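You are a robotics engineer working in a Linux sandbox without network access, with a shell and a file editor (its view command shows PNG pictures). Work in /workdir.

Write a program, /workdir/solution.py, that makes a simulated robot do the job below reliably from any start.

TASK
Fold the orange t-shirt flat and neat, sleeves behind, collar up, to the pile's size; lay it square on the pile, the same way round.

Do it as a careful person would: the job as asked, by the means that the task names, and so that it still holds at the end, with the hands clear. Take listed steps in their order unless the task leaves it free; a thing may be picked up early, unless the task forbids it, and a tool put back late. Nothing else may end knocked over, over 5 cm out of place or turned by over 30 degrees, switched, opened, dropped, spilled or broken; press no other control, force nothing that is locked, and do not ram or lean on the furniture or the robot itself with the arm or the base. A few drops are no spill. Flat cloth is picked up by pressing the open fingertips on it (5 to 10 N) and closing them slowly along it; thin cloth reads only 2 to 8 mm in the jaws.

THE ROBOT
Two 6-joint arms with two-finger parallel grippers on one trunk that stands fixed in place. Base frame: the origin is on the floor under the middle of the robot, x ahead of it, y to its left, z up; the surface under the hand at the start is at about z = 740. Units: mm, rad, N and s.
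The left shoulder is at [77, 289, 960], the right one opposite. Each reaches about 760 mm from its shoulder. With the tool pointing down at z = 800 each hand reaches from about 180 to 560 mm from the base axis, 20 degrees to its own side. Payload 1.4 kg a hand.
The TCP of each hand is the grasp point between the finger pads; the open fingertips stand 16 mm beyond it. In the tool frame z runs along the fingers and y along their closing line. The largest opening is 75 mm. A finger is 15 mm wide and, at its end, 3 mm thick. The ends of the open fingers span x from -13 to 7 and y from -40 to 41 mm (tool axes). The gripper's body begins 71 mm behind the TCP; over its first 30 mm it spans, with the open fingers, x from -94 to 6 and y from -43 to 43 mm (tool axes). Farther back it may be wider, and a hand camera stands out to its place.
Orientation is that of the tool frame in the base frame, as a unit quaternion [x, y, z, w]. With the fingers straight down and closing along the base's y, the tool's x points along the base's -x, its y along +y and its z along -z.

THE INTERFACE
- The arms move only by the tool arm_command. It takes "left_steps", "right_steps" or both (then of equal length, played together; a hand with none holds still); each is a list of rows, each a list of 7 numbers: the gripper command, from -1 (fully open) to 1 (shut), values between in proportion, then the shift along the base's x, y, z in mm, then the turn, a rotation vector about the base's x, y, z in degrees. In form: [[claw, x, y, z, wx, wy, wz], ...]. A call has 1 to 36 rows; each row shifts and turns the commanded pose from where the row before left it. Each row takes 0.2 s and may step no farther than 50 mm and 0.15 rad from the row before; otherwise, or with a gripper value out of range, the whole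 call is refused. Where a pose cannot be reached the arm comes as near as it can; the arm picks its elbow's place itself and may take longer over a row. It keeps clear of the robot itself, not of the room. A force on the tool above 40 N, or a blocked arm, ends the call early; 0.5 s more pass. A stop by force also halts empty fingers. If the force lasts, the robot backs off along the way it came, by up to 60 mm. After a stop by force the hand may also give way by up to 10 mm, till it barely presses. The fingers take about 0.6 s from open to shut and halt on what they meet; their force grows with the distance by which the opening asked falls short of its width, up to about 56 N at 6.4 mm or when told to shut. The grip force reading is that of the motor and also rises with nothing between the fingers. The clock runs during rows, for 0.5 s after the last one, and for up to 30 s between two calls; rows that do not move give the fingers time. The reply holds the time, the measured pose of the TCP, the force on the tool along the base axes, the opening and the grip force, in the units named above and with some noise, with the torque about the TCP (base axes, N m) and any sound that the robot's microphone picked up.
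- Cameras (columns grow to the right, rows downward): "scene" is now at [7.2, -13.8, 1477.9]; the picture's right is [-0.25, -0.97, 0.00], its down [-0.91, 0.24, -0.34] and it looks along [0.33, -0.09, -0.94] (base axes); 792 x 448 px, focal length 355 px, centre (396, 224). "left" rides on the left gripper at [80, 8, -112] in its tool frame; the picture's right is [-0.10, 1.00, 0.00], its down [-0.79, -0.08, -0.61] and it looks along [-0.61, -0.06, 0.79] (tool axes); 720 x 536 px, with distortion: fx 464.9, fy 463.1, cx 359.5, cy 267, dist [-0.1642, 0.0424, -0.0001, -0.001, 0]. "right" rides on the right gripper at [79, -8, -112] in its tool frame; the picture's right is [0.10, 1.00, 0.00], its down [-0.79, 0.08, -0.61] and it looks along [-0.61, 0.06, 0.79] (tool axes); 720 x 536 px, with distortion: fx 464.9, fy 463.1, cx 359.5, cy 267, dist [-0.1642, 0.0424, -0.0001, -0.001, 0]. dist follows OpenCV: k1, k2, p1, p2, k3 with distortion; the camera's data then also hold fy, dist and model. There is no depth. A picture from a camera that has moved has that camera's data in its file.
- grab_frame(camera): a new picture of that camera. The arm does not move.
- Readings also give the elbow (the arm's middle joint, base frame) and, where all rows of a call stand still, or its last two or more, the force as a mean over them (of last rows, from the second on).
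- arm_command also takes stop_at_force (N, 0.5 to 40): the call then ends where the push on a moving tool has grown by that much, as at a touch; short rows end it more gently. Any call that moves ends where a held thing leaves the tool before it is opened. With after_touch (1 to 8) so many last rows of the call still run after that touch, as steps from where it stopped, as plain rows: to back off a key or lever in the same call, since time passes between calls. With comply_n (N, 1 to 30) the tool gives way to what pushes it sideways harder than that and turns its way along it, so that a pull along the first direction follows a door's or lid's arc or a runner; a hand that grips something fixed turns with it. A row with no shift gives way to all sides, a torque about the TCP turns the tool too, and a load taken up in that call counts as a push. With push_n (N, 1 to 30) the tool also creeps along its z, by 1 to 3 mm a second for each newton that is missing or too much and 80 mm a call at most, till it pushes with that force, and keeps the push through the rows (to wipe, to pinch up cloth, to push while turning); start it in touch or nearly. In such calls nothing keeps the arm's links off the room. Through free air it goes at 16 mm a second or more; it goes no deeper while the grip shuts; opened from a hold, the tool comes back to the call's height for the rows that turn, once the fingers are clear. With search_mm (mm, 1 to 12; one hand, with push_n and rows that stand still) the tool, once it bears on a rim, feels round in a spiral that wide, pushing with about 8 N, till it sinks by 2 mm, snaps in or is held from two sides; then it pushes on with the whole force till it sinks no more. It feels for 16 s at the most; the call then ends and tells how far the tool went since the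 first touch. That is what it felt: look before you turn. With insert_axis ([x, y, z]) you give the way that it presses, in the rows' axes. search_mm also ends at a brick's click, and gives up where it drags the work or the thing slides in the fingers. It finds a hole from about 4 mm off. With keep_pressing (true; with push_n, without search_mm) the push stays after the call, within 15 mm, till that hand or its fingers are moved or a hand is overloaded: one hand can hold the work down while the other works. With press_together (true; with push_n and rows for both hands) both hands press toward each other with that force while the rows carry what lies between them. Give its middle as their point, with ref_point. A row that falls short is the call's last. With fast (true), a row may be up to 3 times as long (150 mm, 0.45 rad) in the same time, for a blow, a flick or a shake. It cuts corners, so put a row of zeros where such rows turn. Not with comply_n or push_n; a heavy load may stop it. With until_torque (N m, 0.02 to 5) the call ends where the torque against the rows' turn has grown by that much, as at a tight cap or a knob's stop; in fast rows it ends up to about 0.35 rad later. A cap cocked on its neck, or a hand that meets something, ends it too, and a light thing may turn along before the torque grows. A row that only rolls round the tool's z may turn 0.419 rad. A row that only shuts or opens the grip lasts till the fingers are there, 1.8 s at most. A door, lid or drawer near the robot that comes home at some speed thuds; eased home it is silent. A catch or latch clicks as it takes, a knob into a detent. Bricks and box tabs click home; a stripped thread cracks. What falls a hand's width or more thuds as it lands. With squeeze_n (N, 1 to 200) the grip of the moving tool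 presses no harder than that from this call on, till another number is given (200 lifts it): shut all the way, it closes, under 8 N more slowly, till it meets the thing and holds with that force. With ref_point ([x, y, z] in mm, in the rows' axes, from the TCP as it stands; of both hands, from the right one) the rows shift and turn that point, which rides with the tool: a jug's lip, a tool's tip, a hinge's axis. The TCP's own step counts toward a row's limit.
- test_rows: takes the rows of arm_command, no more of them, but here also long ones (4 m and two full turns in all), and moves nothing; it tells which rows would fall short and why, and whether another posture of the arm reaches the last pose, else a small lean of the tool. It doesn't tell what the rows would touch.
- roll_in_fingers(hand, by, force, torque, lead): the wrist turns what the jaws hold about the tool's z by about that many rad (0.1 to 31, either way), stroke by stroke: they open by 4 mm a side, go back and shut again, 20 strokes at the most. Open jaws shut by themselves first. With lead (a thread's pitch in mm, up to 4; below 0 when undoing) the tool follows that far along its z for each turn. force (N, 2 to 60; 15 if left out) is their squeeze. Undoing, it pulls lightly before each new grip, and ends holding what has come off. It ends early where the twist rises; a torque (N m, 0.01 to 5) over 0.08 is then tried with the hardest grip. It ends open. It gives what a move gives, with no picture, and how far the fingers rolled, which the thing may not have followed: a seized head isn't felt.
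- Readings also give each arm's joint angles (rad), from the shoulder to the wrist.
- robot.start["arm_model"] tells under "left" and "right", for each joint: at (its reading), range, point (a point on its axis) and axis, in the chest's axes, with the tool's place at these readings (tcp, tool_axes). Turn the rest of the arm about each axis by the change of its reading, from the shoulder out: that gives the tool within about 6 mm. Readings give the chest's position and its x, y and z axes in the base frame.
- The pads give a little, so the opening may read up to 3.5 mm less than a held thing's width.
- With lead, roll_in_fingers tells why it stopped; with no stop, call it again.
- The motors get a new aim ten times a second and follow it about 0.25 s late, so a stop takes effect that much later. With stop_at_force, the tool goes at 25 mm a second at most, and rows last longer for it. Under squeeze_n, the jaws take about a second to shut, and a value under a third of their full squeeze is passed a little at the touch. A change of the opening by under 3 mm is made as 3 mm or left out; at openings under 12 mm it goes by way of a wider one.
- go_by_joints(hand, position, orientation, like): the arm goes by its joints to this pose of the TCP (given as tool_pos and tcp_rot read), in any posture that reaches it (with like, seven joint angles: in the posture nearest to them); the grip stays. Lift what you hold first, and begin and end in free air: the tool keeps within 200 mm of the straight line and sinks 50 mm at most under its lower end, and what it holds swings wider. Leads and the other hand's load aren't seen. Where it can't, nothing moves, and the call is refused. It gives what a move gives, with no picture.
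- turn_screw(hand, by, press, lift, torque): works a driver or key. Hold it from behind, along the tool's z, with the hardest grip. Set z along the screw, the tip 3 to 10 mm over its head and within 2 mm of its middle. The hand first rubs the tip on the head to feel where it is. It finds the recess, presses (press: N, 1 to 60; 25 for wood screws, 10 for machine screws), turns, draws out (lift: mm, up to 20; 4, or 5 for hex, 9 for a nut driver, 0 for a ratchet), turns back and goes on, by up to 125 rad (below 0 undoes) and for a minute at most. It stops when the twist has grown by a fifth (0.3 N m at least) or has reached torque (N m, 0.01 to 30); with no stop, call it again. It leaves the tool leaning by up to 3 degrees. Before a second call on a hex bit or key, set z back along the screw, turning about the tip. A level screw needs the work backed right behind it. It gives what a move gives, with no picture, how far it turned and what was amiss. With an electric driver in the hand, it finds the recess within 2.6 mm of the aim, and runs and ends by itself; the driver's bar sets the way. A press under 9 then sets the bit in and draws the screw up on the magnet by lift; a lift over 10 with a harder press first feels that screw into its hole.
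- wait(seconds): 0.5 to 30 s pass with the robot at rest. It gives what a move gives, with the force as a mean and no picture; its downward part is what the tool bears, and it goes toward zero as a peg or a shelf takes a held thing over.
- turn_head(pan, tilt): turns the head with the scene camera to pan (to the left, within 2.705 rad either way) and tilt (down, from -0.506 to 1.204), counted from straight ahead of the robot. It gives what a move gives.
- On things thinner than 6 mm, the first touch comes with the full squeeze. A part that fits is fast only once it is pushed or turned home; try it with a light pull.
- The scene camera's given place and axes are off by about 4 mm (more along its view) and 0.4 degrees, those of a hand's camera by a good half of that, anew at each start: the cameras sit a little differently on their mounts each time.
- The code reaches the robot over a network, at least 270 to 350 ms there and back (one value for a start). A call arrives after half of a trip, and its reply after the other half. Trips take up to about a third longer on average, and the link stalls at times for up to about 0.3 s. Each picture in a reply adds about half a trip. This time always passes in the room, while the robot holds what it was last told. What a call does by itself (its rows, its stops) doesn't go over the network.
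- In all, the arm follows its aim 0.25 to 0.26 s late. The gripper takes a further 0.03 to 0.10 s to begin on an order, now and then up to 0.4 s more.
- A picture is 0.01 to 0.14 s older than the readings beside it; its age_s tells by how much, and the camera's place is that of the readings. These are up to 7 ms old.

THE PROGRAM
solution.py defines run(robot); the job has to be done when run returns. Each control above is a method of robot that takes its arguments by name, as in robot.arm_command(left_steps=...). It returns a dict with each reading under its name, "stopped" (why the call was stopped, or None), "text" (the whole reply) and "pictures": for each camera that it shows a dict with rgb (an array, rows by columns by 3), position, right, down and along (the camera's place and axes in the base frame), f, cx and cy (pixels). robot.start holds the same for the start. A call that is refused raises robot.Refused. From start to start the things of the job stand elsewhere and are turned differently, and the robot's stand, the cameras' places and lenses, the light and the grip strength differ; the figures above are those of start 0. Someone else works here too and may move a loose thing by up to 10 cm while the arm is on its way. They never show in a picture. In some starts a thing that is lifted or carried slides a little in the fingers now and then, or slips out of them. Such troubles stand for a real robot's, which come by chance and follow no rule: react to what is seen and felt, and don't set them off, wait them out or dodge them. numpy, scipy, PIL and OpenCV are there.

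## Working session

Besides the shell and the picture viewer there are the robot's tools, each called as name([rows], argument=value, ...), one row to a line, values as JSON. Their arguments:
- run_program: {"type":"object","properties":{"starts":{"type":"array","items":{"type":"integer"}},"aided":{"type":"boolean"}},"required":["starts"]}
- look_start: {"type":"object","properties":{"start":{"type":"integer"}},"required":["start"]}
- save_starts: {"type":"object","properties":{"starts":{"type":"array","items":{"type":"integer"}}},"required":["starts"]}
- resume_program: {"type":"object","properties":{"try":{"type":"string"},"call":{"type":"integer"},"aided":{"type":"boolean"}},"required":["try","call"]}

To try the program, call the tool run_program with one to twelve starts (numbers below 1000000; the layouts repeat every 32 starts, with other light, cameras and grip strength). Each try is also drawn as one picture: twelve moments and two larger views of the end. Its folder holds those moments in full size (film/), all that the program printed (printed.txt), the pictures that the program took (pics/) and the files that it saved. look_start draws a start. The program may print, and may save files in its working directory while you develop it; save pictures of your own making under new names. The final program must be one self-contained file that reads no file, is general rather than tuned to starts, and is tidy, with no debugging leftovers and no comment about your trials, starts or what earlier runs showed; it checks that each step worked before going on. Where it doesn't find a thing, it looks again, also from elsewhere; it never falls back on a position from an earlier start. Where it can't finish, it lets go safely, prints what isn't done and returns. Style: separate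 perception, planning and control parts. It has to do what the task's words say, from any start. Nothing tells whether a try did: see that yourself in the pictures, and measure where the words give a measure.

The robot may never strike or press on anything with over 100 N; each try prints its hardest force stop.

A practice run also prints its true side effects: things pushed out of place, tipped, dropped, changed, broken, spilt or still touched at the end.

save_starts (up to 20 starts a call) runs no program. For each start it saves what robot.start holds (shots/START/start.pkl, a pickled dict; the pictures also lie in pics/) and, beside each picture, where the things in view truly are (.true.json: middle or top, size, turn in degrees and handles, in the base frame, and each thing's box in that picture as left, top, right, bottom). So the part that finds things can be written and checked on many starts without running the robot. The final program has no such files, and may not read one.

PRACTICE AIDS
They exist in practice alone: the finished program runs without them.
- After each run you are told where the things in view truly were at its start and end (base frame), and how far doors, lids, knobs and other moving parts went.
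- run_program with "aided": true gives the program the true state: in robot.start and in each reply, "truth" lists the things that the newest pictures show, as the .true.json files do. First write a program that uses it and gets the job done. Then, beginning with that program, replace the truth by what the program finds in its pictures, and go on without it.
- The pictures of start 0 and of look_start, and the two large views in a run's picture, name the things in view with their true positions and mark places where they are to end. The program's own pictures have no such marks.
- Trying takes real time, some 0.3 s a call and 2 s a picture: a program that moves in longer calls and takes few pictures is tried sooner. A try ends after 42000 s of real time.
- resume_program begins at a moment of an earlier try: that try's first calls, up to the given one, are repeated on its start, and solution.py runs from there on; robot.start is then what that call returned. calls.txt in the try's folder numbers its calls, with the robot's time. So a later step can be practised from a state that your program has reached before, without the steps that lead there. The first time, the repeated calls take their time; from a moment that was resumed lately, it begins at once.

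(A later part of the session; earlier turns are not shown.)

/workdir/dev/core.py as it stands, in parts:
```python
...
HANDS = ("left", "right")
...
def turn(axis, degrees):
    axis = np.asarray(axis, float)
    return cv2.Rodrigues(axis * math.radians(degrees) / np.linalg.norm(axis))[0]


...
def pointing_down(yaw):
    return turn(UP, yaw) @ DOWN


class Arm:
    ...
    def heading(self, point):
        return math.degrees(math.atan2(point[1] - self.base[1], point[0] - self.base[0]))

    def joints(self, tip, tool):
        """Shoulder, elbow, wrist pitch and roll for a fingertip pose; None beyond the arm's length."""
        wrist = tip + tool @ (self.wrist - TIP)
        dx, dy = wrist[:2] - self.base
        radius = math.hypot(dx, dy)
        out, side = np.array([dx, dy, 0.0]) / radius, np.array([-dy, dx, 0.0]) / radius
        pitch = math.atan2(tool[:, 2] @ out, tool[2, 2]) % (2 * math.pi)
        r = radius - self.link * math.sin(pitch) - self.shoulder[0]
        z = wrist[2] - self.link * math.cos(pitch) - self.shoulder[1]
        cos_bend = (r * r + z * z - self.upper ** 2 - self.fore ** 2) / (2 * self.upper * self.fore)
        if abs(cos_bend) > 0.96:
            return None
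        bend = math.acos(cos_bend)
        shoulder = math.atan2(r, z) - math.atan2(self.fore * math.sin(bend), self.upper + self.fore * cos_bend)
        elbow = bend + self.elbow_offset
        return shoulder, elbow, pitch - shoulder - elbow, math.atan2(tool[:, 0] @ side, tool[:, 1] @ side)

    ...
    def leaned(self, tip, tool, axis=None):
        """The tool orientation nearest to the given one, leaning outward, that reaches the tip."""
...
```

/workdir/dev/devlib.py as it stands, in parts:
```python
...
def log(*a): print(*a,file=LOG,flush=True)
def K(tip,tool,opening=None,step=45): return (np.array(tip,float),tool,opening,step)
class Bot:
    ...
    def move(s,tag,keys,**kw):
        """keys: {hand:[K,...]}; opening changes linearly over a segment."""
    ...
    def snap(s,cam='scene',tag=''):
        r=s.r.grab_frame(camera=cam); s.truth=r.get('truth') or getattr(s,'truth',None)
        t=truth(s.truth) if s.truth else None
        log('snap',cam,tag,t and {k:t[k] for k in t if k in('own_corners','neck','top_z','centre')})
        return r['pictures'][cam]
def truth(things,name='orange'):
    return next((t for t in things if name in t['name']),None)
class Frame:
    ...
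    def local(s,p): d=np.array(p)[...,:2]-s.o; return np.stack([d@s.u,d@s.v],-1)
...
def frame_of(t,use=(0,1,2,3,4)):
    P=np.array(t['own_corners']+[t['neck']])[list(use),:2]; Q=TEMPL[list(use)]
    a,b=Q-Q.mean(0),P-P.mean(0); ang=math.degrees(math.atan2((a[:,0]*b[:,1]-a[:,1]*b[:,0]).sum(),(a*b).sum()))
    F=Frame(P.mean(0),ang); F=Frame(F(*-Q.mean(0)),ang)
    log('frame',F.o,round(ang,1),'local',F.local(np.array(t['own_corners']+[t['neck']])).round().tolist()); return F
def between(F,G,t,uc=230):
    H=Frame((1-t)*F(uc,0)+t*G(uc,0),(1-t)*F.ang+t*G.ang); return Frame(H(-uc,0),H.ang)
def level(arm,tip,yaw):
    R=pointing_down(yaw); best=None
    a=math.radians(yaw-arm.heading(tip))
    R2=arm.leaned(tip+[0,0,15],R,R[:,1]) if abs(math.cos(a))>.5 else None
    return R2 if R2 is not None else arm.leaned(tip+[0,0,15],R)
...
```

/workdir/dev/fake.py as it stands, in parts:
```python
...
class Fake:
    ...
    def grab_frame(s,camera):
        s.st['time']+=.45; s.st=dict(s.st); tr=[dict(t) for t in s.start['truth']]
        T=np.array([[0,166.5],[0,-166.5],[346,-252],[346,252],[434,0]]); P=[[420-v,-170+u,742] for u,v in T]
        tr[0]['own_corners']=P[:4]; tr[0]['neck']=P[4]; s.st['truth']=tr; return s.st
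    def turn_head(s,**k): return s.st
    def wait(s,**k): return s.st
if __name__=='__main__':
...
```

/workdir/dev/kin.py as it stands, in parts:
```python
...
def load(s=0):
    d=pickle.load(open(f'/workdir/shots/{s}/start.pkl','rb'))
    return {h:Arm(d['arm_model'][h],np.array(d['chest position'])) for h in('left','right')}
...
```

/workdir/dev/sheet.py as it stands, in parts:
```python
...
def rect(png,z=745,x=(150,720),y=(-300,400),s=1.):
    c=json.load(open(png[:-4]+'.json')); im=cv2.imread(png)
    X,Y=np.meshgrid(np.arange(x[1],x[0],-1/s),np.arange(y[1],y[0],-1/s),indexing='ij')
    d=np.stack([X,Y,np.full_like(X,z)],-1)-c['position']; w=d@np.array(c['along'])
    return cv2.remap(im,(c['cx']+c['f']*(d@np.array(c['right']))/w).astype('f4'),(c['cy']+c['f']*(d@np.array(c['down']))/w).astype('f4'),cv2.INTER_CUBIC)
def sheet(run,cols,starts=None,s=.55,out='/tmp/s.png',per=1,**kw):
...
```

```bash
cd /workdir/dev; sed -i 's/if abs(cos_bend) > 0.96:/if not -0.96 < cos_bend < 0.88:/' core.py
cat > vis.py <<'E'
VIEW_X, VIEW_Y, VIEW_STEP = (140.0, 860.0), (-680.0, 560.0), 2.0


def top_view(picture, height):
    """The picture resampled on the level plane at that height: rows along x, columns along y."""
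    x, y = np.meshgrid(np.arange(*VIEW_X, VIEW_STEP), np.arange(*VIEW_Y, VIEW_STEP), indexing="ij")
    ray = np.stack([x, y, np.full_like(x, height)], -1) - picture["position"]
    depth = ray @ picture["along"]
    column = picture["cx"] + picture["f"] * (ray @ picture["right"]) / depth
    row = picture["cy"] + picture["f"] * (ray @ picture["down"]) / depth
    return cv2.remap(np.asarray(picture["rgb"]), column.astype(np.float32), row.astype(np.float32), cv2.INTER_LINEAR)


def largest_blob(mask):
    mask = cv2.morphologyEx(mask.astype(np.uint8), cv2.MORPH_OPEN, np.ones((3, 3), np.uint8))
    contours = cv2.findContours(mask, cv2.RETR_EXTERNAL, cv2.CHAIN_APPROX_NONE)[0]
    if not contours:
        return None
    pixels = max(contours, key=cv2.contourArea)[:, 0, ::-1]
    return pixels * VIEW_STEP + [VIEW_X[0], VIEW_Y[0]]


def orange_outline(picture, height):
    r, g, b = np.moveaxis(top_view(picture, height).astype(np.float32), -1, 0)
    return largest_blob((r > 1.15 * g) & (r > 1.4 * b) & (r > 50))
E
cat > devlib2.py <<'E'
def depth_for(arm,tip,force=8.):
    r=np.linalg.norm(tip[:2]-arm.base); return float(np.clip(force*r*r/125000+3,8,20))*1.0+2
def flat(v): return np.r_[v[:2],0.]
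def pinch2(b,tips,Rs,w,shift,hover=80,force=8,tag='pinch',soft=0):
    """shift: direction in which the hand moves while closing, so that that finger stays put"""
    keys={}
    ws=list(np.arange(w-7,9,-7))+[0,0,0]
    for h in tips:
        low=tips[h]-[0,0,depth_for(b.arms[h],tips[h],force)-soft]
        keys[h]=[K(tips[h]+[0,0,hover],Rs[h],w,50),K(tips[h]+[0,0,20],Rs[h],w,35),K(low,Rs[h],w,10),K(low-[0,0,1.2],Rs[h])]
        keys[h]+=[K(low+shift*(w-max(x,4))/2+[0,0,1.2*(-1)**i],Rs[h],x) for i,x in enumerate(ws)]
    b.move(tag,keys)
def release2(b,hs,w=30,up=100,shift=np.zeros(3)):
    b.move('release',{h:[K(b.cmd[h][0]+[0,0,1.2],None,w),K(b.cmd[h][0]+[0,0,2.4],None,w),K(b.cmd[h][0]+[0,0,3.6],None,w),K(b.cmd[h][0]+[0,0,35]+shift*.3,None,w,16),K(b.cmd[h][0]+[0,0,up]+shift,None,w)] for h in hs})
def park2(b):
    b.move('park',{'left':[K((300,480,880),pointing_down(-70),None,50)],'right':[K((330,-370,890),pointing_down(70),None,50)]})
def rotate2(b,F,G,P):
    uv={'left':np.array(P['L'],float),'right':np.array(P['R'],float)}
    tips={h:F(*uv[h]) for h in HANDS}; yaw={'left':b.arms['left'].heading(tips['left'])-30,'right':b.arms['right'].heading(tips['right'])-45}
    Rs={h:b.arms[h].leaned(tips[h]+[0,0,10],pointing_down(yaw[h])) for h in HANDS}
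    way={h:[K(tips[h]+[0,0,80],Rs[h],P['w0']),K(tips[h]+[0,0,20],Rs[h],None,30),K(tips[h]-[0,0,depth_for(b.arms[h],tips[h],P['f0'])],Rs[h],None,10)] for h in tips}
    d=uv['left']-uv['right']; d=d/np.linalg.norm(d)*P['spread']
    for t in np.linspace(0,1,7)[1:]:
        H=between(F,G,t)
        for h in HANDS:
            p=H(*(uv[h]+d*t*(1 if h=='left' else -1)))
            way[h].append(K(p-[0,0,depth_for(b.arms[h],p,P['f0'])],pointing_down(yaw[h]+(H.ang-F.ang)*P['roll']),None,32))
    b.move('turn',way)
    b.move('up',{h:[K(b.cmd[h][0]+[0,0,35],None,None,18),K(b.cmd[h][0]+[0,0,110],None)] for h in HANDS})
def side_fold2(b,F,s,P):
    us={'left':P['uf'],'right':P['un']}; v0=P['v0']; w=P['w']; vi=v0-w/2+2
    yaw={'left':F.ang-180,'right':F.ang}
    d,H=P['top']; drag=P['drag'][0 if s>0 else 1]
    up=[(-4,22)]+([(-d*.45,H*.8)] if P['arch'] else [(-d*.5,H*.55)])+[(-d,H)]
    down=[(-d*.5,H*.5+4),(drag-25,20),(drag,P['zend'])]
    Rs={h:level(b.arms[h],F(us[h],s*v0),yaw[h]) for h in us}
    pinch2(b,{h:F(us[h],s*v0) for h in us},Rs,w,-s*flat(F.v),force=P['f'])
    lean=turn(flat(F.u),-s*P['lean']) if s>0 else np.eye(3)
    b.move('lift',{h:[K(F(us[h],s*(vi+x),z),Rs[h],None,40) for x,z in up] for h in us})
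    b.snap(tag='lifted')
    b.move('drape',{h:[K(F(us[h],s*(vi+x),z),lean@Rs[h],None,P['sp']) for x,z in down] for h in us})
    release2(b,HANDS,30)
    park2(b); return b.snap(tag='folded')
def rect_of(outline,ang):
    (cx,cy),(a,c),t=cv2.minAreaRect(outline.astype('f4')); t=(t-ang+45)%90-45+ang
    F=Frame((cx,cy),t); L=F.local(outline); return F,L
def strip_frame(pic):
    F,L=rect_of(orange_outline(pic,748),90)
    mid=L[np.abs(L[:,0])<150]; a=np.polyfit(*mid[mid[:,1]>0].T,1); c=np.polyfit(*mid[mid[:,1]<0].T,1)
    hem=np.median(L[(L[:,0]<0)&(np.abs(L[:,1])<60),0])
    log('strip width %.0f taper %.1f len %.0f'%(a[1]-c[1],math.degrees(a[0]-c[0]),L[:,0].max()-hem))
    return Frame(F(hem,(a[1]+c[1])/2+hem*(a[0]+c[0])/2),F.ang+math.degrees(a[0]+c[0])/2)
def carry(b,S,P):
    h='right'; arm=b.arms[h]; w=P['wc']
    tip=S(P['um'],0); R=level(arm,tip,S.ang-90)
    pinch2(b,{h:tip},{h:R},w,np.zeros(3),force=P['fc'],soft=3)
    b.move('hang',{h:[K(tip+[0,0,40],R,None,25),K(S(P['um']+20,0,290),R,None,35)]})
    b.snap(tag='hanging'); b.snap('right')
    t=truth(b.truth,'blue') or b.pile; Q=Frame(t['centre'],t['yaw']+90); top=42
    R=pointing_down(Q.ang-90); end=-114.5+w/2+P['eoff']
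    path=[K(Q(x,0,top+z),R,None,sp) for x,z,sp in P['path']]
    R_end=turn(flat(Q.v),np.clip(215-Q(end,0)[0],0,22)-(P['leanc'] if Q(end,0)[0]>260 else 0))@R
    b.move('over',{h:path[:1]}); b.snap(tag='over')
    b.move('lay',{h:path[1:]+[K(Q(end+25,0,top+28),R_end,None,25),K(Q(end,0,top+P['zc']),R_end,None,15)]})
    b.snap(tag='laid'); b.snap('right')
    release2(b,[h],P['wr'],shift=np.array([25.,0,0]))
    b.move('away',{h:[K((330,-640,930),pointing_down(-70),None,50)]}); b.snap(tag='end')
E
cat > e6.py <<'E'
PA=[(165,250,35),(150,190,25),(20,100,28)]
PB=[(130,250,35),(125,195,25),(30,165,28),(-50,90,28)]
PC=[(210,250,35),(200,190,25),(50,100,28)]
D=dict(w0=0,f0=6,L=(320,150),R=(55,-105),spread=2,roll=1.,w=45,f=8,v0=92,top=(213,146),arch=False,drag=(25,8),zend=10,lean=0,un=60,uf=365,sp=30,
       wc=50,fc=8,um=218,path=PA,eoff=-5,zc=18,wr=50,leanc=0)
VAR={29:dict(),
     20:dict(w0=50,w=32,wc=70,wr=70,top=(215,152)),
     25:dict(arch=True,path=PB,wc=35,wr=35),
     13:dict(w0=30,top=(185,150),arch=True,path=PC),
     4:dict(top=(245,135),wc=70,wr=70,path=PB,leanc=25),
     6:dict(f0=4,lean=25,drag=(45,20),zc=6,wr=70),
     22:dict(w0=50,f0=4,un=40,uf=385,w=55,top=(205,140),wc=60,zc=6,wr=70),
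     24:dict(roll=.7,un=90,uf=345,path=PC,leanc=25),
     26:dict(w=32,top=(190,145),drag=(25,20),wc=75,fc=12,wr=75),
     11:dict(L=(300,150),w=38,f=6,sp=45,path=PB,zc=6,wr=70),
     8:dict(L=(300,150),w0=50,v0=85,wc=40,wr=40,path=PC),
     3:dict(L=(300,150),spread=6,w=38,arch=True,top=(230,150),wc=60,wr=60)}
HEM={29:(205,40),20:(210,86),25:(205,58),13:(207,-10),4:(193,27),6:(231,7),22:(220,104),24:(240,82),26:(233,75),11:(349,71),8:(266,-46),3:(306,91)}
def run(robot):
    b=Bot(robot)
    F=frame_of(truth(robot.start['truth'])); P={**D,**VAR[min(HEM,key=lambda k:np.linalg.norm(F.o-HEM[k]))]}; log(P)
    pile=b.pile=truth(robot.start['truth'],'blue')
    robot.turn_head(pan=-.1,tilt=1.1)
    G=Frame((430,max(-190,pile['centre'][1]+175)),94)
    rotate2(b,F,G,P); park2(b); b.snap(tag='rotated')
    side_fold2(b,frame_of(truth(b.truth)),1,P)
    pic=side_fold2(b,frame_of(truth(b.truth),(1,2,4)),-1,P)
    carry(b,strip_frame(pic),P)
E
cat core.py vis.py devlib.py devlib2.py e6.py > ../solution.py
python3 - <<'E'
s=open('fake.py').read()
s=s.replace("s.st['truth']=tr; return s.st","""s.st['truth']=tr
        import cv2; d='/workdir/runs/006_start26/pics/032_scene'; c={k:np.array(v) for k,v in json.load(open(d+'.json')).items()}; c['rgb']=cv2.imread(d+'.png')[...,::-1].copy()
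        s.st['pictures']={'scene':c,'right':c,'left':c}; return s.st""")
open('fake.py','w').write(s)
E
time python3 fake.py 29 20 25 13 4 6 22 24 26 11 8 3 2>&1| grep -E '==|!!!|Error|File'; grep '!!!' log.txt; grep -v snap log.txt | tail -24 | cut -c1-60
```

```text
== start 29
  File "/workdir/dev/fake.py", line 35, in <module>
    for n in sys.argv[1:]: print('== start',n); solution.run(Fake(int(n)))
  File "/workdir/solution.py", line 313, in run
  File "/workdir/solution.py", line 161, in snap
  File "/workdir/dev/fake.py", line 29, in grab_frame
FileNotFoundError: [Errno 2] No such file or directory: '/workdir/runs/006_start26/pics/032_scene.json'
frame [205.  41.] 1.6 local [[-0.0, 167.0], [0.0, -167.0], [
{'w0': 0, 'f0': 6, 'L': (320, 150), 'R': (55, -105), 'spread
[0s t=5.6] turn(24)  | l [257. 141. 730.] e[ 0. -0.  0.] r[ 
[0s t=7.2] up(4)  | l [257. 141. 840.] e[ 0. -0.  0.] r[ 0. 
[0s t=11.2] park(16)  | l [300. 480. 880.] e[0. 0. 0.] r[-0.
real	0m0.650s
user	0m0.699s
sys	0m0.067s
```

```bash
cd /workdir/dev; last=$(ls ../runs/006_start26/pics/*_scene.json | tail -1); sed -i "s#/workdir/runs/006_start26/pics/032_scene#/workdir/runs/006_start26/pics/$(basename $last .json)#" fake.py
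time python3 fake.py 29 20 25 13 4 6 22 24 26 11 8 3 2>&1| grep -E '==|!!!|Error|File'; grep '!!!' log.txt; grep -v snap log.txt | tail -22 | cut -c1-52
```

```text
== start 29
== start 20
== start 25
== start 13
== start 4
== start 6
== start 22
== start 24
== start 26
== start 11
== start 8
== start 3
[5s t=7.4] turn(33)  | l [255. 225. 730.] e[0. 0. 0.
[5s t=9.0] up(4)  | l [255. 225. 840.] e[0. 0. 0.] r
[5s t=13.2] park(17)  | l [300. 480. 880.] e[0. 0. 0
frame [ 420. -170.] 90.0 local [[-0.0, 166.0], [0.0,
[5s t=18.4] pinch(20)  | l [345. 195. 731.] e[0. 0. 
[5s t=21.1] lift(9)  | l [575. 195. 890.] e[ 0. -0. 
[5s t=24.5] drape(11)  | l [320. 195. 750.] e[0. 0. 
[5s t=26.7] release(7)  | l [320. 195. 850.] e[0. 0.
[5s t=28.7] park(6)  | l [300. 480. 880.] e[0. 0. 0.
frame [ 420. -170.] 90.0 local [[-0.0, 166.0], [0.0,
[5s t=34.5] pinch(23)  | l [495. 195. 722.] e[0. 0. 
[5s t=37.3] lift(10)  | l [265. 195. 890.] e[0. 0. 0
[5s t=40.6] drape(10)  | l [503. 195. 750.] e[0. 0. 
[5s t=42.8] release(7)  | l [503. 195. 850.] e[0. 0.
[5s t=45.2] park(8)  | l [300. 480. 880.] e[0. 0. 0.
strip width 213 taper -3.7 len 432
[6s t=51.9] pinch(27)  | l [300. 480. 880.] e[0. 0. 
[6s t=54.9] hang(11)  | l [300. 480. 880.] e[0. 0. 0
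[6s t=59.2] over(13)  | l [300. 480. 880.] e[0. 0. 0
[6s t=63.6] lay(16)  | l [300. 480. 880.] e[0. 0. 0.
[6s t=66.9] release(8)  | l [300. 480. 880.] e[0. 0.
[6s t=69.5] away(9)  | l [300. 480. 880.] e[0. 0. 0.
real	0m6.539s
user	0m6.155s
sys	0m0.268s
```

run_program(starts=[29,20,25,13,4,6,22,24,26,11,8,3], aided=true)

```text
start 29: the program ran to its end; ended at 74 s after 31 calls; force stops 0; side effects: none; picture: runs/008_start29/film.png
truly, at the start (base frame, mm): orange t-shirt middle [436.0, 47.0, 742.0], its own corners (two of the hem, then the upper outer ends) [[200.0, 207.0, 742.0], [210.0, -126.0, 742.0], [558.0, -202.0, 743.0], [544.0, 303.0, 743.0]], the middle of its top edge [639.0, 53.0, 742.0], 100% lying open; folded blue t-shirt middle [373.0, -344.0, 771.0], turned -98.0 degrees; folded white t-shirt middle [371.0, -346.0, 750.0], turned -101.0 degrees
truly, at the end (base frame, mm): orange t-shirt middle [389.0, -345.0, 799.0], its own corners (two of the hem, then the upper outer ends) [[455.0, -327.0, 783.0], [473.0, -395.0, 801.0], [414.0, -316.0, 795.0], [497.0, -275.0, 741.0]], the middle of its top edge [468.0, -350.0, 806.0], 24% lying open; folded blue t-shirt middle [373.0, -344.0, 771.0], turned -98.0 degrees; folded white t-shirt middle [371.0, -346.0, 750.0], turned -101.0 degrees
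truly, parts that move: washing machine start button slides from 0 (shut) to 2 (open) mm: -0 at the start, -0 to -0 on the way, -0 at the end

start 20: the program ran to its end; ended at 72 s after 31 calls; force stops 0; side effects: none; picture: runs/008_start20/film.png
truly, at the start (base frame, mm): orange t-shirt middle [441.0, 71.0, 742.0], its own corners (two of the hem, then the upper outer ends) [[221.0, 252.0, 742.0], [199.0, -80.0, 742.0], [539.0, -189.0, 743.0], [572.0, 315.0, 743.0]], the middle of its top edge [644.0, 57.0, 742.0], 100% lying open; folded blue t-shirt middle [411.0, -372.0, 771.0], turned -66.0 degrees; folded white t-shirt middle [408.0, -371.0, 750.0], turned -69.0 degrees
truly, at the end (base frame, mm): orange t-shirt middle [379.0, -362.0, 802.0], its own corners (two of the hem, then the upper outer ends) [[495.0, -254.0, 781.0], [489.0, -369.0, 796.0], [409.0, -340.0, 815.0], [384.0, -434.0, 782.0]], the middle of its top edge [451.0, -375.0, 802.0], 24% lying open; folded blue t-shirt middle [411.0, -372.0, 771.0], turned -66.0 degrees; folded white t-shirt middle [408.0, -371.0, 750.0], turned -69.0 degrees
truly, parts that move: washing machine start button slides from 0 (shut) to 2 (open) mm: -0 at the start, -0 to -0 on the way, -0 at the end

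start 25: the program ran to its end; ended at 58 s after 31 calls; force stops 0; side effects: none; picture: runs/008_start25/film.png
truly, at the start (base frame, mm): orange t-shirt middle [434.0, 24.0, 742.0], its own corners (two of the hem, then the upper outer ends) [[230.0, 223.0, 742.0], [180.0, -106.0, 742.0], [510.0, -243.0, 743.0], [585.0, 256.0, 743.0]], the middle of its top edge [635.0, -7.0, 742.0], 100% lying open; folded blue t-shirt middle [324.0, -404.0, 771.0], turned -107.0 degrees; folded white t-shirt middle [322.0, -400.0, 750.0], turned -109.0 degrees
truly, at the end (base frame, mm): orange t-shirt middle [357.0, -416.0, 796.0], its own corners (two of the hem, then the upper outer ends) [[424.0, -328.0, 786.0], [457.0, -378.0, 779.0], [446.0, -405.0, 741.0], [430.0, -470.0, 804.0]], the middle of its top edge [387.0, -477.0, 783.0], 29% lying open; folded blue t-shirt middle [324.0, -404.0, 771.0], turned -107.0 degrees; folded white t-shirt middle [322.0, -400.0, 750.0], turned -109.0 degrees

start 13: the program ran to its end; ended at 72 s after 31 calls; force stops 0; side effects: none; picture: runs/008_start13/film.png
truly, at the start (base frame, mm): orange t-shirt middle [438.0, -16.0, 742.0], its own corners (two of the hem, then the upper outer ends) [[211.0, 156.0, 742.0], [203.0, -177.0, 742.0], [547.0, -271.0, 743.0], [559.0, 233.0, 743.0]], the middle of its top edge [641.0, -21.0, 742.0], 100% lying open; folded blue t-shirt middle [293.0, -383.0, 771.0], turned -85.0 degrees; folded white t-shirt middle [294.0, -377.0, 750.0], turned -88.0 degrees
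truly, at the end (base frame, mm): orange t-shirt middle [298.0, -373.0, 798.0], its own corners (two of the hem, then the upper outer ends) [[396.0, -375.0, 798.0], [414.0, -414.0, 794.0], [328.0, -324.0, 796.0], [335.0, -397.0, 787.0]], the middle of its top edge [400.0, -365.0, 807.0], 24% lying open; folded blue t-shirt middle [293.0, -383.0, 771.0], turned -85.0 degrees; folded white t-shirt middle [294.0, -377.0, 750.0], turned -88.0 degrees
truly, parts that move: washing machine start button slides from 0 (shut) to 2 (open) mm: -0 at the start, -0 to -0 on the way, -0 at the end

start 4: the program ran to its end; ended at 58 s after 31 calls; force stops 0; side effects: none; picture: runs/008_start4/film.png
truly, at the start (base frame, mm): orange t-shirt middle [424.0, 20.0, 742.0], its own corners (two of the hem, then the upper outer ends) [[199.0, 194.0, 742.0], [187.0, -139.0, 742.0], [530.0, -237.0, 743.0], [548.0, 268.0, 743.0]], the middle of its top edge [627.0, 12.0, 742.0], 100% lying open; folded blue t-shirt middle [435.0, -399.0, 771.0], turned -93.0 degrees; folded white t-shirt middle [433.0, -399.0, 750.0], turned -95.0 degrees
truly, at the end (base frame, mm): orange t-shirt middle [468.0, -404.0, 799.0], its own corners (two of the hem, then the upper outer ends) [[532.0, -318.0, 783.0], [565.0, -374.0, 757.0], [587.0, -407.0, 744.0], [560.0, -388.0, 801.0]], the middle of its top edge [519.0, -499.0, 794.0], 26% lying open; folded blue t-shirt middle [434.0, -399.0, 771.0], turned -93.0 degrees; folded white t-shirt middle [433.0, -399.0, 750.0], turned -95.0 degrees
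truly, parts that move: washing machine start button slides from 0 (shut) to 2 (open) mm: -0 at the start, -0 to -0 on the way, -0 at the end

start 6: the program ran to its end; ended at 71 s after 31 calls; force stops 0; side effects: none; picture: runs/008_start6/film.png
truly, at the start (base frame, mm): orange t-shirt middle [462.0, 21.0, 742.0], its own corners (two of the hem, then the upper outer ends) [[221.0, 173.0, 742.0], [241.0, -159.0, 742.0], [592.0, -224.0, 743.0], [561.0, 280.0, 743.0]], the middle of its top edge [665.0, 33.0, 742.0], 100% lying open; folded blue t-shirt middle [299.0, -353.0, 771.0], turned -94.0 degrees; folded white t-shirt middle [297.0, -354.0, 750.0], turned -96.0 degrees
truly, at the end (base frame, mm): orange t-shirt middle [308.0, -340.0, 798.0], its own corners (two of the hem, then the upper outer ends) [[393.0, -348.0, 786.0], [374.0, -393.0, 787.0], [372.0, -306.0, 797.0], [347.0, -313.0, 804.0]], the middle of its top edge [414.0, -332.0, 780.0], 24% lying open; folded blue t-shirt middle [299.0, -353.0, 771.0], turned -94.0 degrees; folded white t-shirt middle [297.0, -354.0, 750.0], turned -96.0 degrees
truly, parts that move: washing machine start button slides from 0 (shut) to 2 (open) mm: -0 at the start, -0 to -0 on the way, -0 at the end

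start 22: the program ran to its end; ended at 75 s after 31 calls; force stops 0; side effects: none; picture: runs/008_start22/film.png
truly, at the start (base frame, mm): orange t-shirt middle [449.0, 69.0, 742.0], its own corners (two of the hem, then the upper outer ends) [[246.0, 269.0, 742.0], [195.0, -60.0, 742.0], [524.0, -198.0, 743.0], [601.0, 301.0, 743.0]], the middle of its top edge [650.0, 38.0, 742.0], 100% lying open; folded blue t-shirt middle [321.0, -323.0, 771.0], turned -84.0 degrees; folded white t-shirt middle [321.0, -316.0, 750.0], turned -87.0 degrees
truly, at the end (base frame, mm): orange t-shirt middle [308.0, -300.0, 800.0], its own corners (two of the hem, then the upper outer ends) [[422.0, -230.0, 741.0], [446.0, -325.0, 804.0], [365.0, -304.0, 812.0], [264.0, -339.0, 804.0]], the middle of its top edge [343.0, -341.0, 829.0], 24% lying open; folded blue t-shirt middle [321.0, -323.0, 771.0], turned -84.0 degrees; folded white t-shirt middle [321.0, -316.0, 750.0], turned -87.0 degrees

start 24: the program ran to its end; ended at 74 s after 31 calls; force stops 0; side effects: none; picture: runs/008_start24/film.png
truly, at the start (base frame, mm): orange t-shirt middle [471.0, 95.0, 742.0], its own corners (two of the hem, then the upper outer ends) [[231.0, 249.0, 742.0], [249.0, -84.0, 742.0], [599.0, -151.0, 743.0], [572.0, 353.0, 743.0]], the middle of its top edge [674.0, 106.0, 742.0], 100% lying open; folded blue t-shirt middle [413.0, -346.0, 771.0], turned -94.0 degrees; folded white t-shirt middle [411.0, -346.0, 750.0], turned -97.0 degrees
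truly, at the end (base frame, mm): orange t-shirt middle [435.0, -340.0, 796.0], its own corners (two of the hem, then the upper outer ends) [[558.0, -311.0, 780.0], [538.0, -408.0, 761.0], [525.0, -371.0, 809.0], [517.0, -238.0, 742.0]], the middle of its top edge [494.0, -399.0, 794.0], 28% lying open; folded blue t-shirt middle [413.0, -346.0, 771.0], turned -94.0 degrees; folded white t-shirt middle [411.0, -346.0, 750.0], turned -97.0 degrees

start 26: the program ran to its end; ended at 68 s after 31 calls; force stops 0; side effects: none; picture: runs/008_start26/film.png
truly, at the start (base frame, mm): orange t-shirt middle [463.0, 97.0, 742.0], its own corners (two of the hem, then the upper outer ends) [[217.0, 241.0, 742.0], [249.0, -90.0, 742.0], [602.0, -143.0, 743.0], [553.0, 360.0, 743.0]], the middle of its top edge [665.0, 117.0, 742.0], 100% lying open; folded blue t-shirt middle [390.0, -316.0, 771.0], turned -76.0 degrees; folded white t-shirt middle [389.0, -307.0, 750.0], turned -78.0 degrees
truly, at the end (base frame, mm): orange t-shirt middle [426.0, -287.0, 803.0], its own corners (two of the hem, then the upper outer ends) [[460.0, -204.0, 742.0], [467.0, -287.0, 783.0], [469.0, -236.0, 816.0], [492.0, -188.0, 769.0]], the middle of its top edge [484.0, -297.0, 806.0], 21% lying open; folded blue t-shirt middle [390.0, -316.0, 771.0], turned -76.0 degrees; folded white t-shirt middle [389.0, -307.0, 750.0], turned -78.0 degrees

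start 11: the program ran to its end; ended at 72 s after 31 calls; force stops 0; side effects: none; picture: runs/008_start11/film.png
truly, at the start (base frame, mm): orange t-shirt middle [578.0, 107.0, 742.0], its own corners (two of the hem, then the upper outer ends) [[324.0, 236.0, 742.0], [374.0, -93.0, 742.0], [730.0, -125.0, 743.0], [654.0, 373.0, 743.0]], the middle of its top edge [779.0, 137.0, 742.0], 100% lying open; folded blue t-shirt middle [503.0, -341.0, 771.0], turned -77.0 degrees; folded white t-shirt middle [502.0, -332.0, 750.0], turned -80.0 degrees
truly, at the end (base frame, mm): orange t-shirt middle [511.0, -325.0, 798.0], its own corners (two of the hem, then the upper outer ends) [[543.0, -231.0, 781.0], [607.0, -345.0, 783.0], [511.0, -318.0, 798.0], [552.0, -218.0, 741.0]], the middle of its top edge [564.0, -322.0, 819.0], 26% lying open; folded blue t-shirt middle [503.0, -341.0, 771.0], turned -77.0 degrees; folded white t-shirt middle [502.0, -332.0, 750.0], turned -80.0 degrees

start 8: the program ran to its end; ended at 72 s after 31 calls; force stops 0; side effects: none; picture: runs/008_start8/film.png
truly, at the start (base frame, mm): orange t-shirt middle [496.0, -72.0, 742.0], its own corners (two of the hem, then the upper outer ends) [[284.0, 119.0, 742.0], [248.0, -212.0, 742.0], [582.0, -335.0, 743.0], [638.0, 166.0, 743.0]], the middle of its top edge [698.0, -94.0, 742.0], 100% lying open; folded blue t-shirt middle [443.0, -500.0, 771.0], turned -113.0 degrees; folded white t-shirt middle [441.0, -492.0, 750.0], turned -116.0 degrees
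truly, at the end (base frame, mm): orange t-shirt middle [477.0, -503.0, 795.0], its own corners (two of the hem, then the upper outer ends) [[596.0, -495.0, 753.0], [556.0, -595.0, 768.0], [571.0, -547.0, 798.0], [576.0, -432.0, 741.0]], the middle of its top edge [531.0, -561.0, 806.0], 28% lying open; folded blue t-shirt middle [443.0, -500.0, 771.0], turned -113.0 degrees; folded white t-shirt middle [441.0, -492.0, 750.0], turned -116.0 degrees

start 3: the program ran to its end; ended at 76 s after 31 calls; force stops 0; side effects: none; picture: runs/008_start3/film.png
truly, at the start (base frame, mm): orange t-shirt middle [537.0, 82.0, 742.0], its own corners (two of the hem, then the upper outer ends) [[313.0, 257.0, 742.0], [299.0, -75.0, 742.0], [642.0, -175.0, 743.0], [662.0, 329.0, 743.0]], the middle of its top edge [740.0, 73.0, 742.0], 100% lying open; folded blue t-shirt middle [407.0, -243.0, 771.0], turned -99.0 degrees; folded white t-shirt middle [405.0, -245.0, 750.0], turned -101.0 degrees
truly, at the end (base frame, mm): orange t-shirt middle [405.0, -205.0, 805.0], its own corners (two of the hem, then the upper outer ends) [[485.0, -288.0, 783.0], [507.0, -211.0, 794.0], [489.0, -180.0, 801.0], [484.0, -180.0, 783.0]], the middle of its top edge [461.0, -201.0, 810.0], 20% lying open; folded blue t-shirt middle [407.0, -243.0, 771.0], turned -99.0 degrees
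```

```bash
cd /workdir/runs; for d in 008_*; do echo $d $(grep -c '!!!' $d/log.txt) $(grep '^\[' $d/log.txt | tail -1 | cut -c1-16) $(grep strip $d/log.txt) $(grep TEXT $d/log.txt | head -2 | cut -c1-170); done; cd ../dev; python3 -c "
from sheet import *
sheet('008',[1,3,5],[29,20,25,13,4,6,22,24,26,11,8,3],s=.46,per=2,x=(170,720),y=(-260,420))"
```

```text
008_start11 0 [2839s t=71.0] a strip width 189 taper 9.0 len 376
008_start13 0 [2759s t=70.9] a strip width 168 taper -0.9 len 438
008_start20 0 [2910s t=71.1] a strip width 181 taper -4.5 len 377
008_start22 0 [3044s t=74.7] a strip width 195 taper -4.5 len 367
008_start24 0 [2734s t=72.8] a strip width 182 taper -2.1 len 435
008_start25 14 [1123s t=57.4] a strip width 422 taper -0.7 len 421 TEXT ["right hand out of reach, approached as far as the arm can: row 13 (row 13: the arm would meet the robot's body; short by 7.0 mm and 0.0 rad)"] TEXT ['left hand out of reach, approached as far as the arm can: row 8 (row 8: joint 6 at its end (1 is at the shoulder); short by 23.0 mm and 0.105 rad)']
008_start26 0 [2724s t=67.1] a strip width 178 taper -0.8 len 434
008_start29 0 [2770s t=73.1] a strip width 173 taper -0.6 len 436
008_start3 2 [2828s t=75.5] a strip width 169 taper 2.5 len 389
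008_start4 14 [1426s t=57.4] a strip width 424 taper -0.5 len 421 TEXT ["right hand out of reach, approached as far as the arm can: row 12 (row 12: the arm would meet the robot's body; short by 7.0 mm and 0.0 rad)"] TEXT ['left hand out of reach, approached as far as the arm can: row 8 (row 8: joint 6 at its end (1 is at the shoulder); short by 26.0 mm and 0.122 rad)']
008_start6 0 [2770s t=70.5] a strip width 161 taper -1.6 len 431
008_start8 0 [2768s t=71.1] a strip width 169 taper -1.2 len 434
```

View /tmp/s.png

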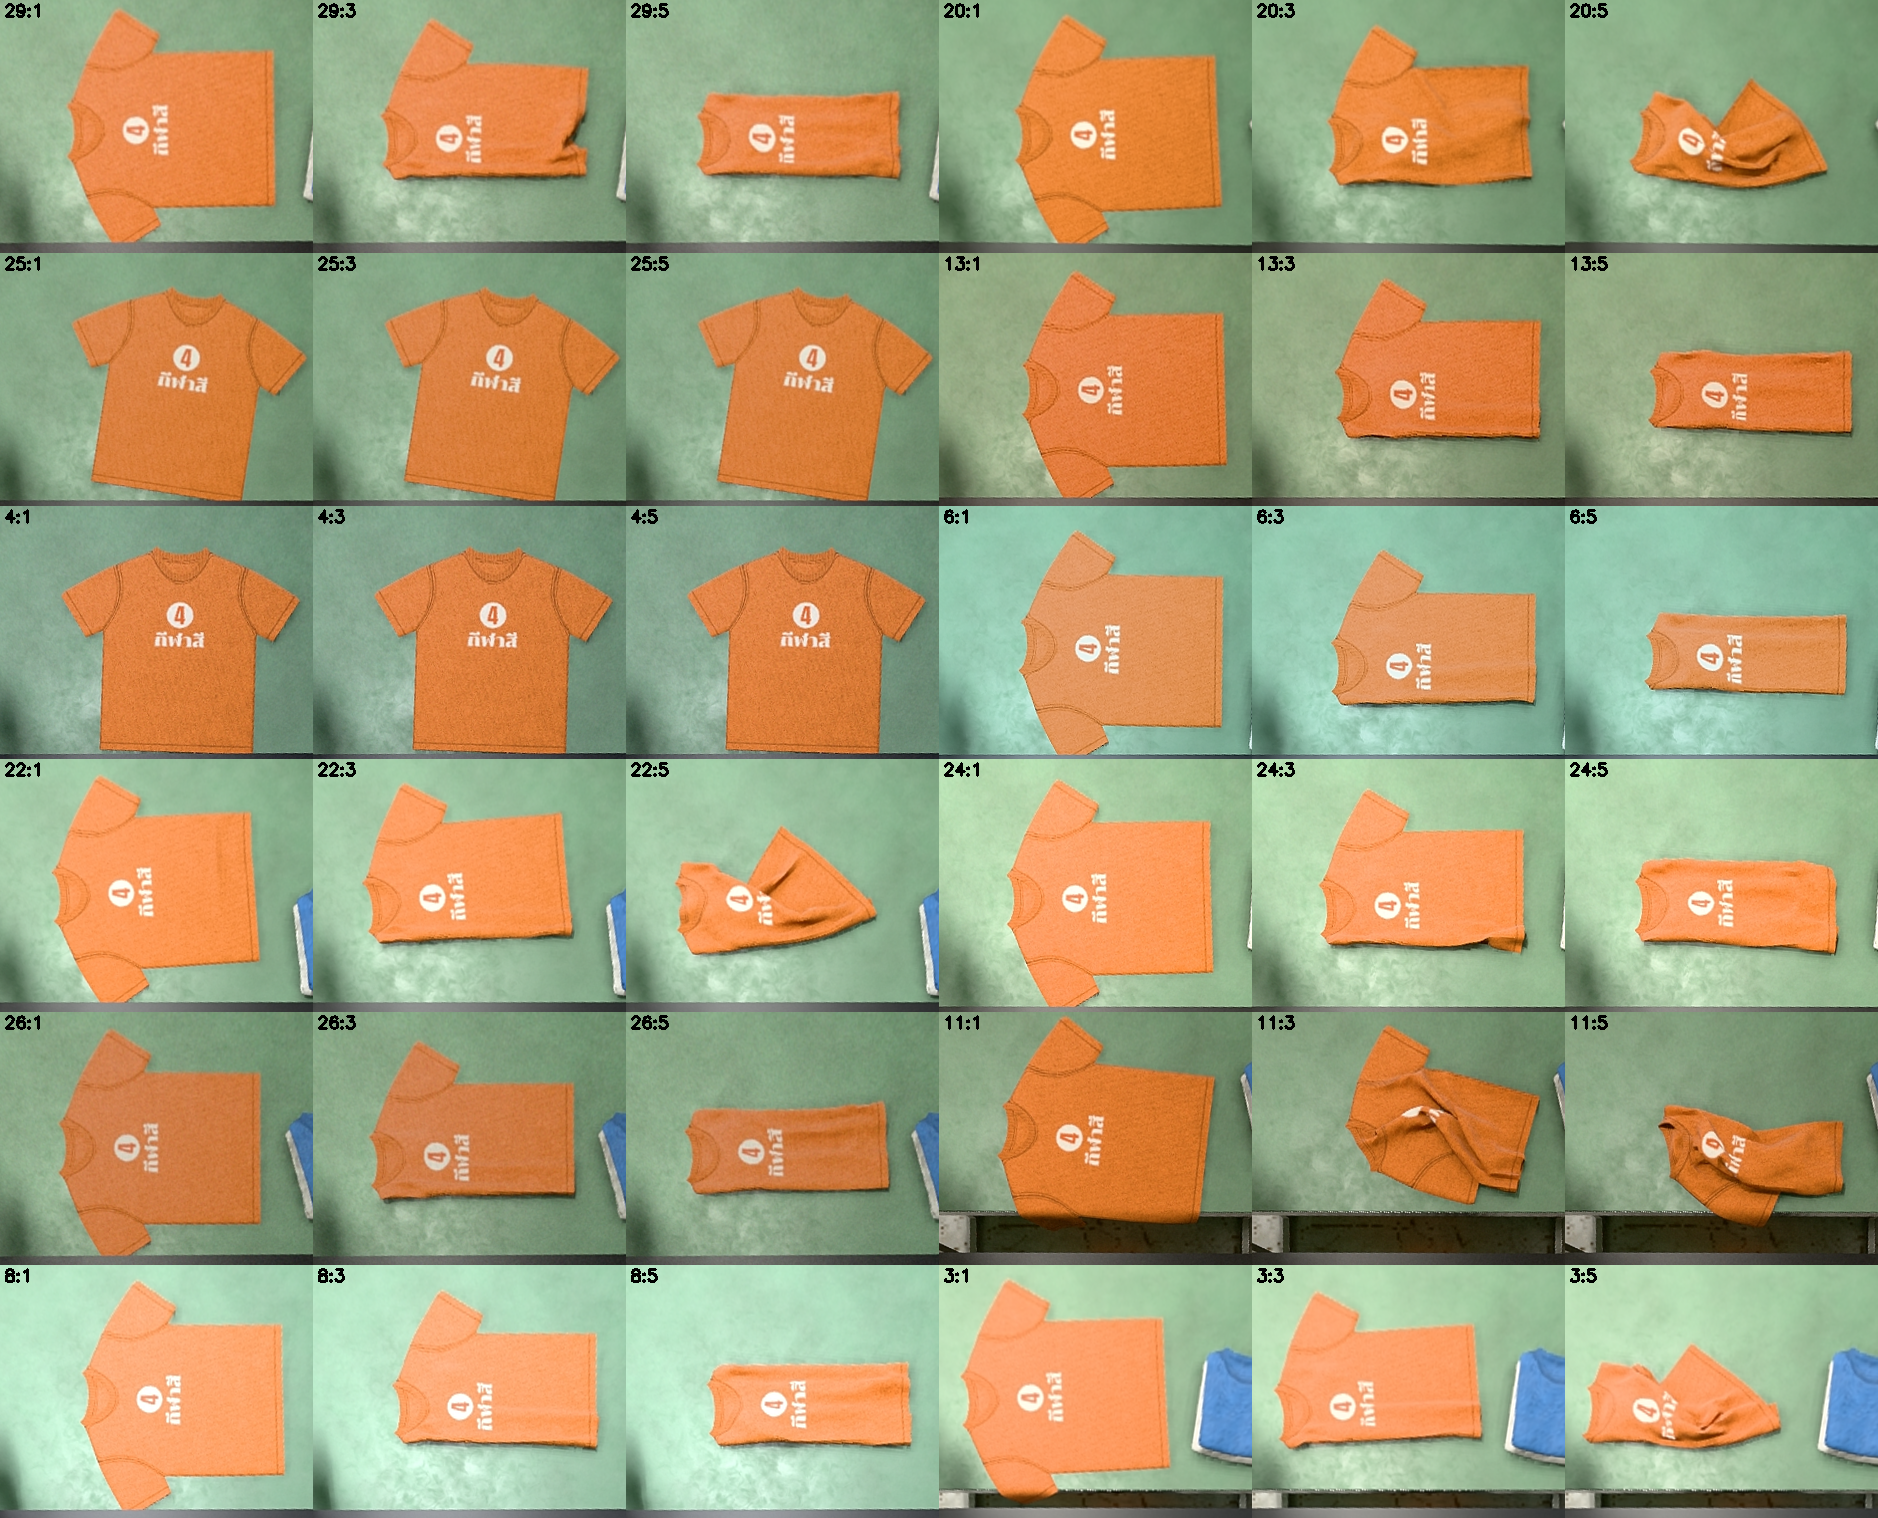

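```bash
cd /workdir/runs; for s in 29 13 6 24 26 8 20 22 3 11; do echo == $s; grep -E 'pinch\(' 008_start$s/log.txt | sed -E "s/\.\]/]/g; s/\. / /g; s/ r\[[^]]*\]//g; s/ +/ /g; s/^\[[0-9]+s /[/" | cut -c1-200 | awk 'NR<3{print} NR==3{sub(/\| l [^|]*/,""); print}'; done; cd ../dev; python3 - <<'E'
from sheet import *
R=[]
for s in (29,13,6,24,26,8):
    d=f'/workdir/runs/008_start{s}/pics/'
    S=sorted(glob.glob(d+'*_scene.png')); P=sorted(glob.glob(d+'*_right.png'))
    t=[t for t in json.load(open(f'/workdir/shots/{s}/pics/000_scene.true.json'))['things'] if 'blue' in t['name']][0]; x,y=t['centre'][:2]
    R.append(np.hstack([rect(S[6],z=880,x=(150,600),y=(-250,200),s=300/450)[:300,:300],cv2.resize(cv2.imread(P[1]),(403,300)),rect(S[7],z=880,x=(x-100,x+350),y=(y-225,y+225),s=300/450)[:300,:300],cv2.resize(cv2.imread(P[2]),(403,300)),rect(S[-1],z=795,x=(x-150,x+150),y=(y-150,y+150),s=1)[:300,:300]]))
cv2.imwrite('/tmp/a.png',np.vstack(R))
E
```

```text
== 29
[t=19.1] pinch(22) | l [355 189 743] e[-2 1 15] F[-6 0 11] w3.0 g52.0 | r [ 356 -115 740] e[-3 2 13] F[-6 -1 9] w3.4 g36.4
[t=35.9] pinch(23) | l [507 185 744] e[28 -2 24] F[ 4 -1 8] w3.4 g34.3 | r [ 486 -115 740] e[17 2 20] F[5 2 6] w3.8 g40.4
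[t=54.7] pinch(25) | r [431 54 744] e[ 7 8 23] F[-3 -4 5] w6.5 g11.0
== 13
[t=19.8] pinch(22) | l [349 156 739] e[-4 1 11] F[-5 2 7] w3.7 g22.9 | r [ 351 -147 741] e[-4 2 13] F[-6 -1 9] w3.5 g22.4
[t=35.9] pinch(23) | l [498 153 738] e[19 -1 18] F[ 7 -2 6] w3.3 g22.4 | r [ 498 -148 741] e[20 3 21] F[6 2 6] w3.3 g33.2
[t=52.8] pinch(25) | r [421 22 745] e[ 4 6 23] F[-4 -2 6] w6.6 g13.3
== 6
[t=18.7] pinch(22) | l [350 167 741] e[-3 0 14] F[-6 0 11] w3.3 g58.7 | r [ 342 -137 742] e[-2 1 14] F[-5 -1 11] w3.6 g37.2
[t=35.3] pinch(23) | l [472 162 742] e[20 -5 20] F[ 5 -2 7] w3.6 g42.9 | r [ 475 -136 743] e[26 2 22] F[3 1 8] w3.0 g51.3
[t=52.4] pinch(25) | r [404 36 747] e[ 6 7 24] F[-2 -2 9] w6.3 g27.2
== 24
[t=18.8] pinch(22) | l [349 174 741] e[-4 1 13] F[-6 0 11] w3.8 g49.1 | r [353 -79 743] e[-2 3 17] F[-5 -2 9] w3.0 g56.2
[t=35.9] pinch(24) | l [494 176 741] e[21 0 21] F[ 3 -0 6] w3.4 g36.6 | r [498 -75 743] e[19 4 24] F[6 4 8] w3.0 g46.7
[t=53.7] pinch(25) | r [412 63 744] e[ 5 11 23] F[2 3 7] w4.6 g8.3
== 26
[t=18.1] pinch(19) | l [344 207 742] e[-3 -0 14] F[-5 -0 12] w3.3 g51.5 | r [341 -96 740] e[-4 2 14] F[-5 -2 10] w4.2 g15.0
[t=33.0] pinch(20) | l [493 210 742] e[17 1 20] F[ 4 -1 8] w3.7 g21.1 | r [493 -94 740] e[16 1 21] F[6 3 7] w3.1 g32.2
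[t=50.0] pinch(29) | r [432 89 749] e[13 17 30] F[6 6 9] w3.1 g51.0
== 8
[t=20.0] pinch(22) | l [365 160 741] e[-5 -0 14] F[-5 0 9] w3.3 g47.6 | r [ 362 -144 741] e[-2 1 14] F[-5 -1 9] w3.3 g45.4
[t=36.1] pinch(23) | l [493 159 742] e[19 -4 21] F[ 4 -1 7] w3.6 g50.1 | r [ 496 -139 741] e[21 3 21] F[6 2 8] w3.0 g51.5
[t=52.6] pinch(24) | r [420 27 743] e[ 4 3 19] F[-6 -4 6] w3.3 g51.1
== 20
[t=19.5] pinch(20) | l [342 171 739] e[-5 0 11] F[-5 0 8] w3.1 g58.2 | r [ 355 -132 740] e[-1 2 13] F[-5 -1 7] w2.2 g30.3
[t=35.6] pinch(21) | l [493 176 740] e[16 -1 19] F[ 5 -1 7] w3.6 g15.2 | r [ 497 -127 739] e[14 1 19] F[4 2 6] w0.6 g0.1
[t=53.8] pinch(29) | r [420 128 750] e[10 9 28] F[-4 -6 6] w9.2 g57.9
== 22
[t=21.0] pinch(22) | l [353 237 740] e[-5 2 9] F[-4 -1 8] w3.9 g40.5 | r [ 372 -107 741] e[-3 2 12] F[-4 -1 5] w3.4 g17.3
[t=37.5] pinch(24) | l [489 247 740] e[19 1 16] F[ 5 -1 6] w3.4 g19.4 | r [521 -95 739] e[19 2 19] F[2 1 4] w0.0 g0.0
[t=56.1] pinch(33) | r [411 175 748] e[11 10 28] F[2 2 7] w9.1 g58.2
== 3
[t=20.7] pinch(22) | l [354 283 742] e[-6 3 11] F[-4 -0 10] w3.3 g50.1 | r [368 -20 743] e[-2 4 17] F[-4 -3 8] w3.3 g33.2
[t=39.0] pinch(24) | l [495 290 742] e[21 3 18] F[ 5 -0 7] w3.0 g35.0 | r [516 -11 744] e[19 6 24] F[4 3 6] w0.0 g35.4
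[t=57.5] pinch(31) | r [420 216 760] e[ 5 13 41] F[5 9 9] w6.3 g25.2
== 11
[t=20.2] pinch(20) | l [391 212 742] e[-2 2 11] F[-5 1 7] w0.0 g8.1 | r [352 -91 741] e[-4 2 11] F[-6 -2 6] w3.5 g37.3
[t=35.9] pinch(22) | l [504 145 744] e[22 -3 18] F[ 4 -0 6] w3.5 g17.4 | r [ 473 -154 741] e[17 1 14] F[4 1 6] w2.4 g13.4
[t=52.3] pinch(25) | r [393 76 748] e[ 3 10 27] F[-1 -1 8] w6.5 g8.9
```

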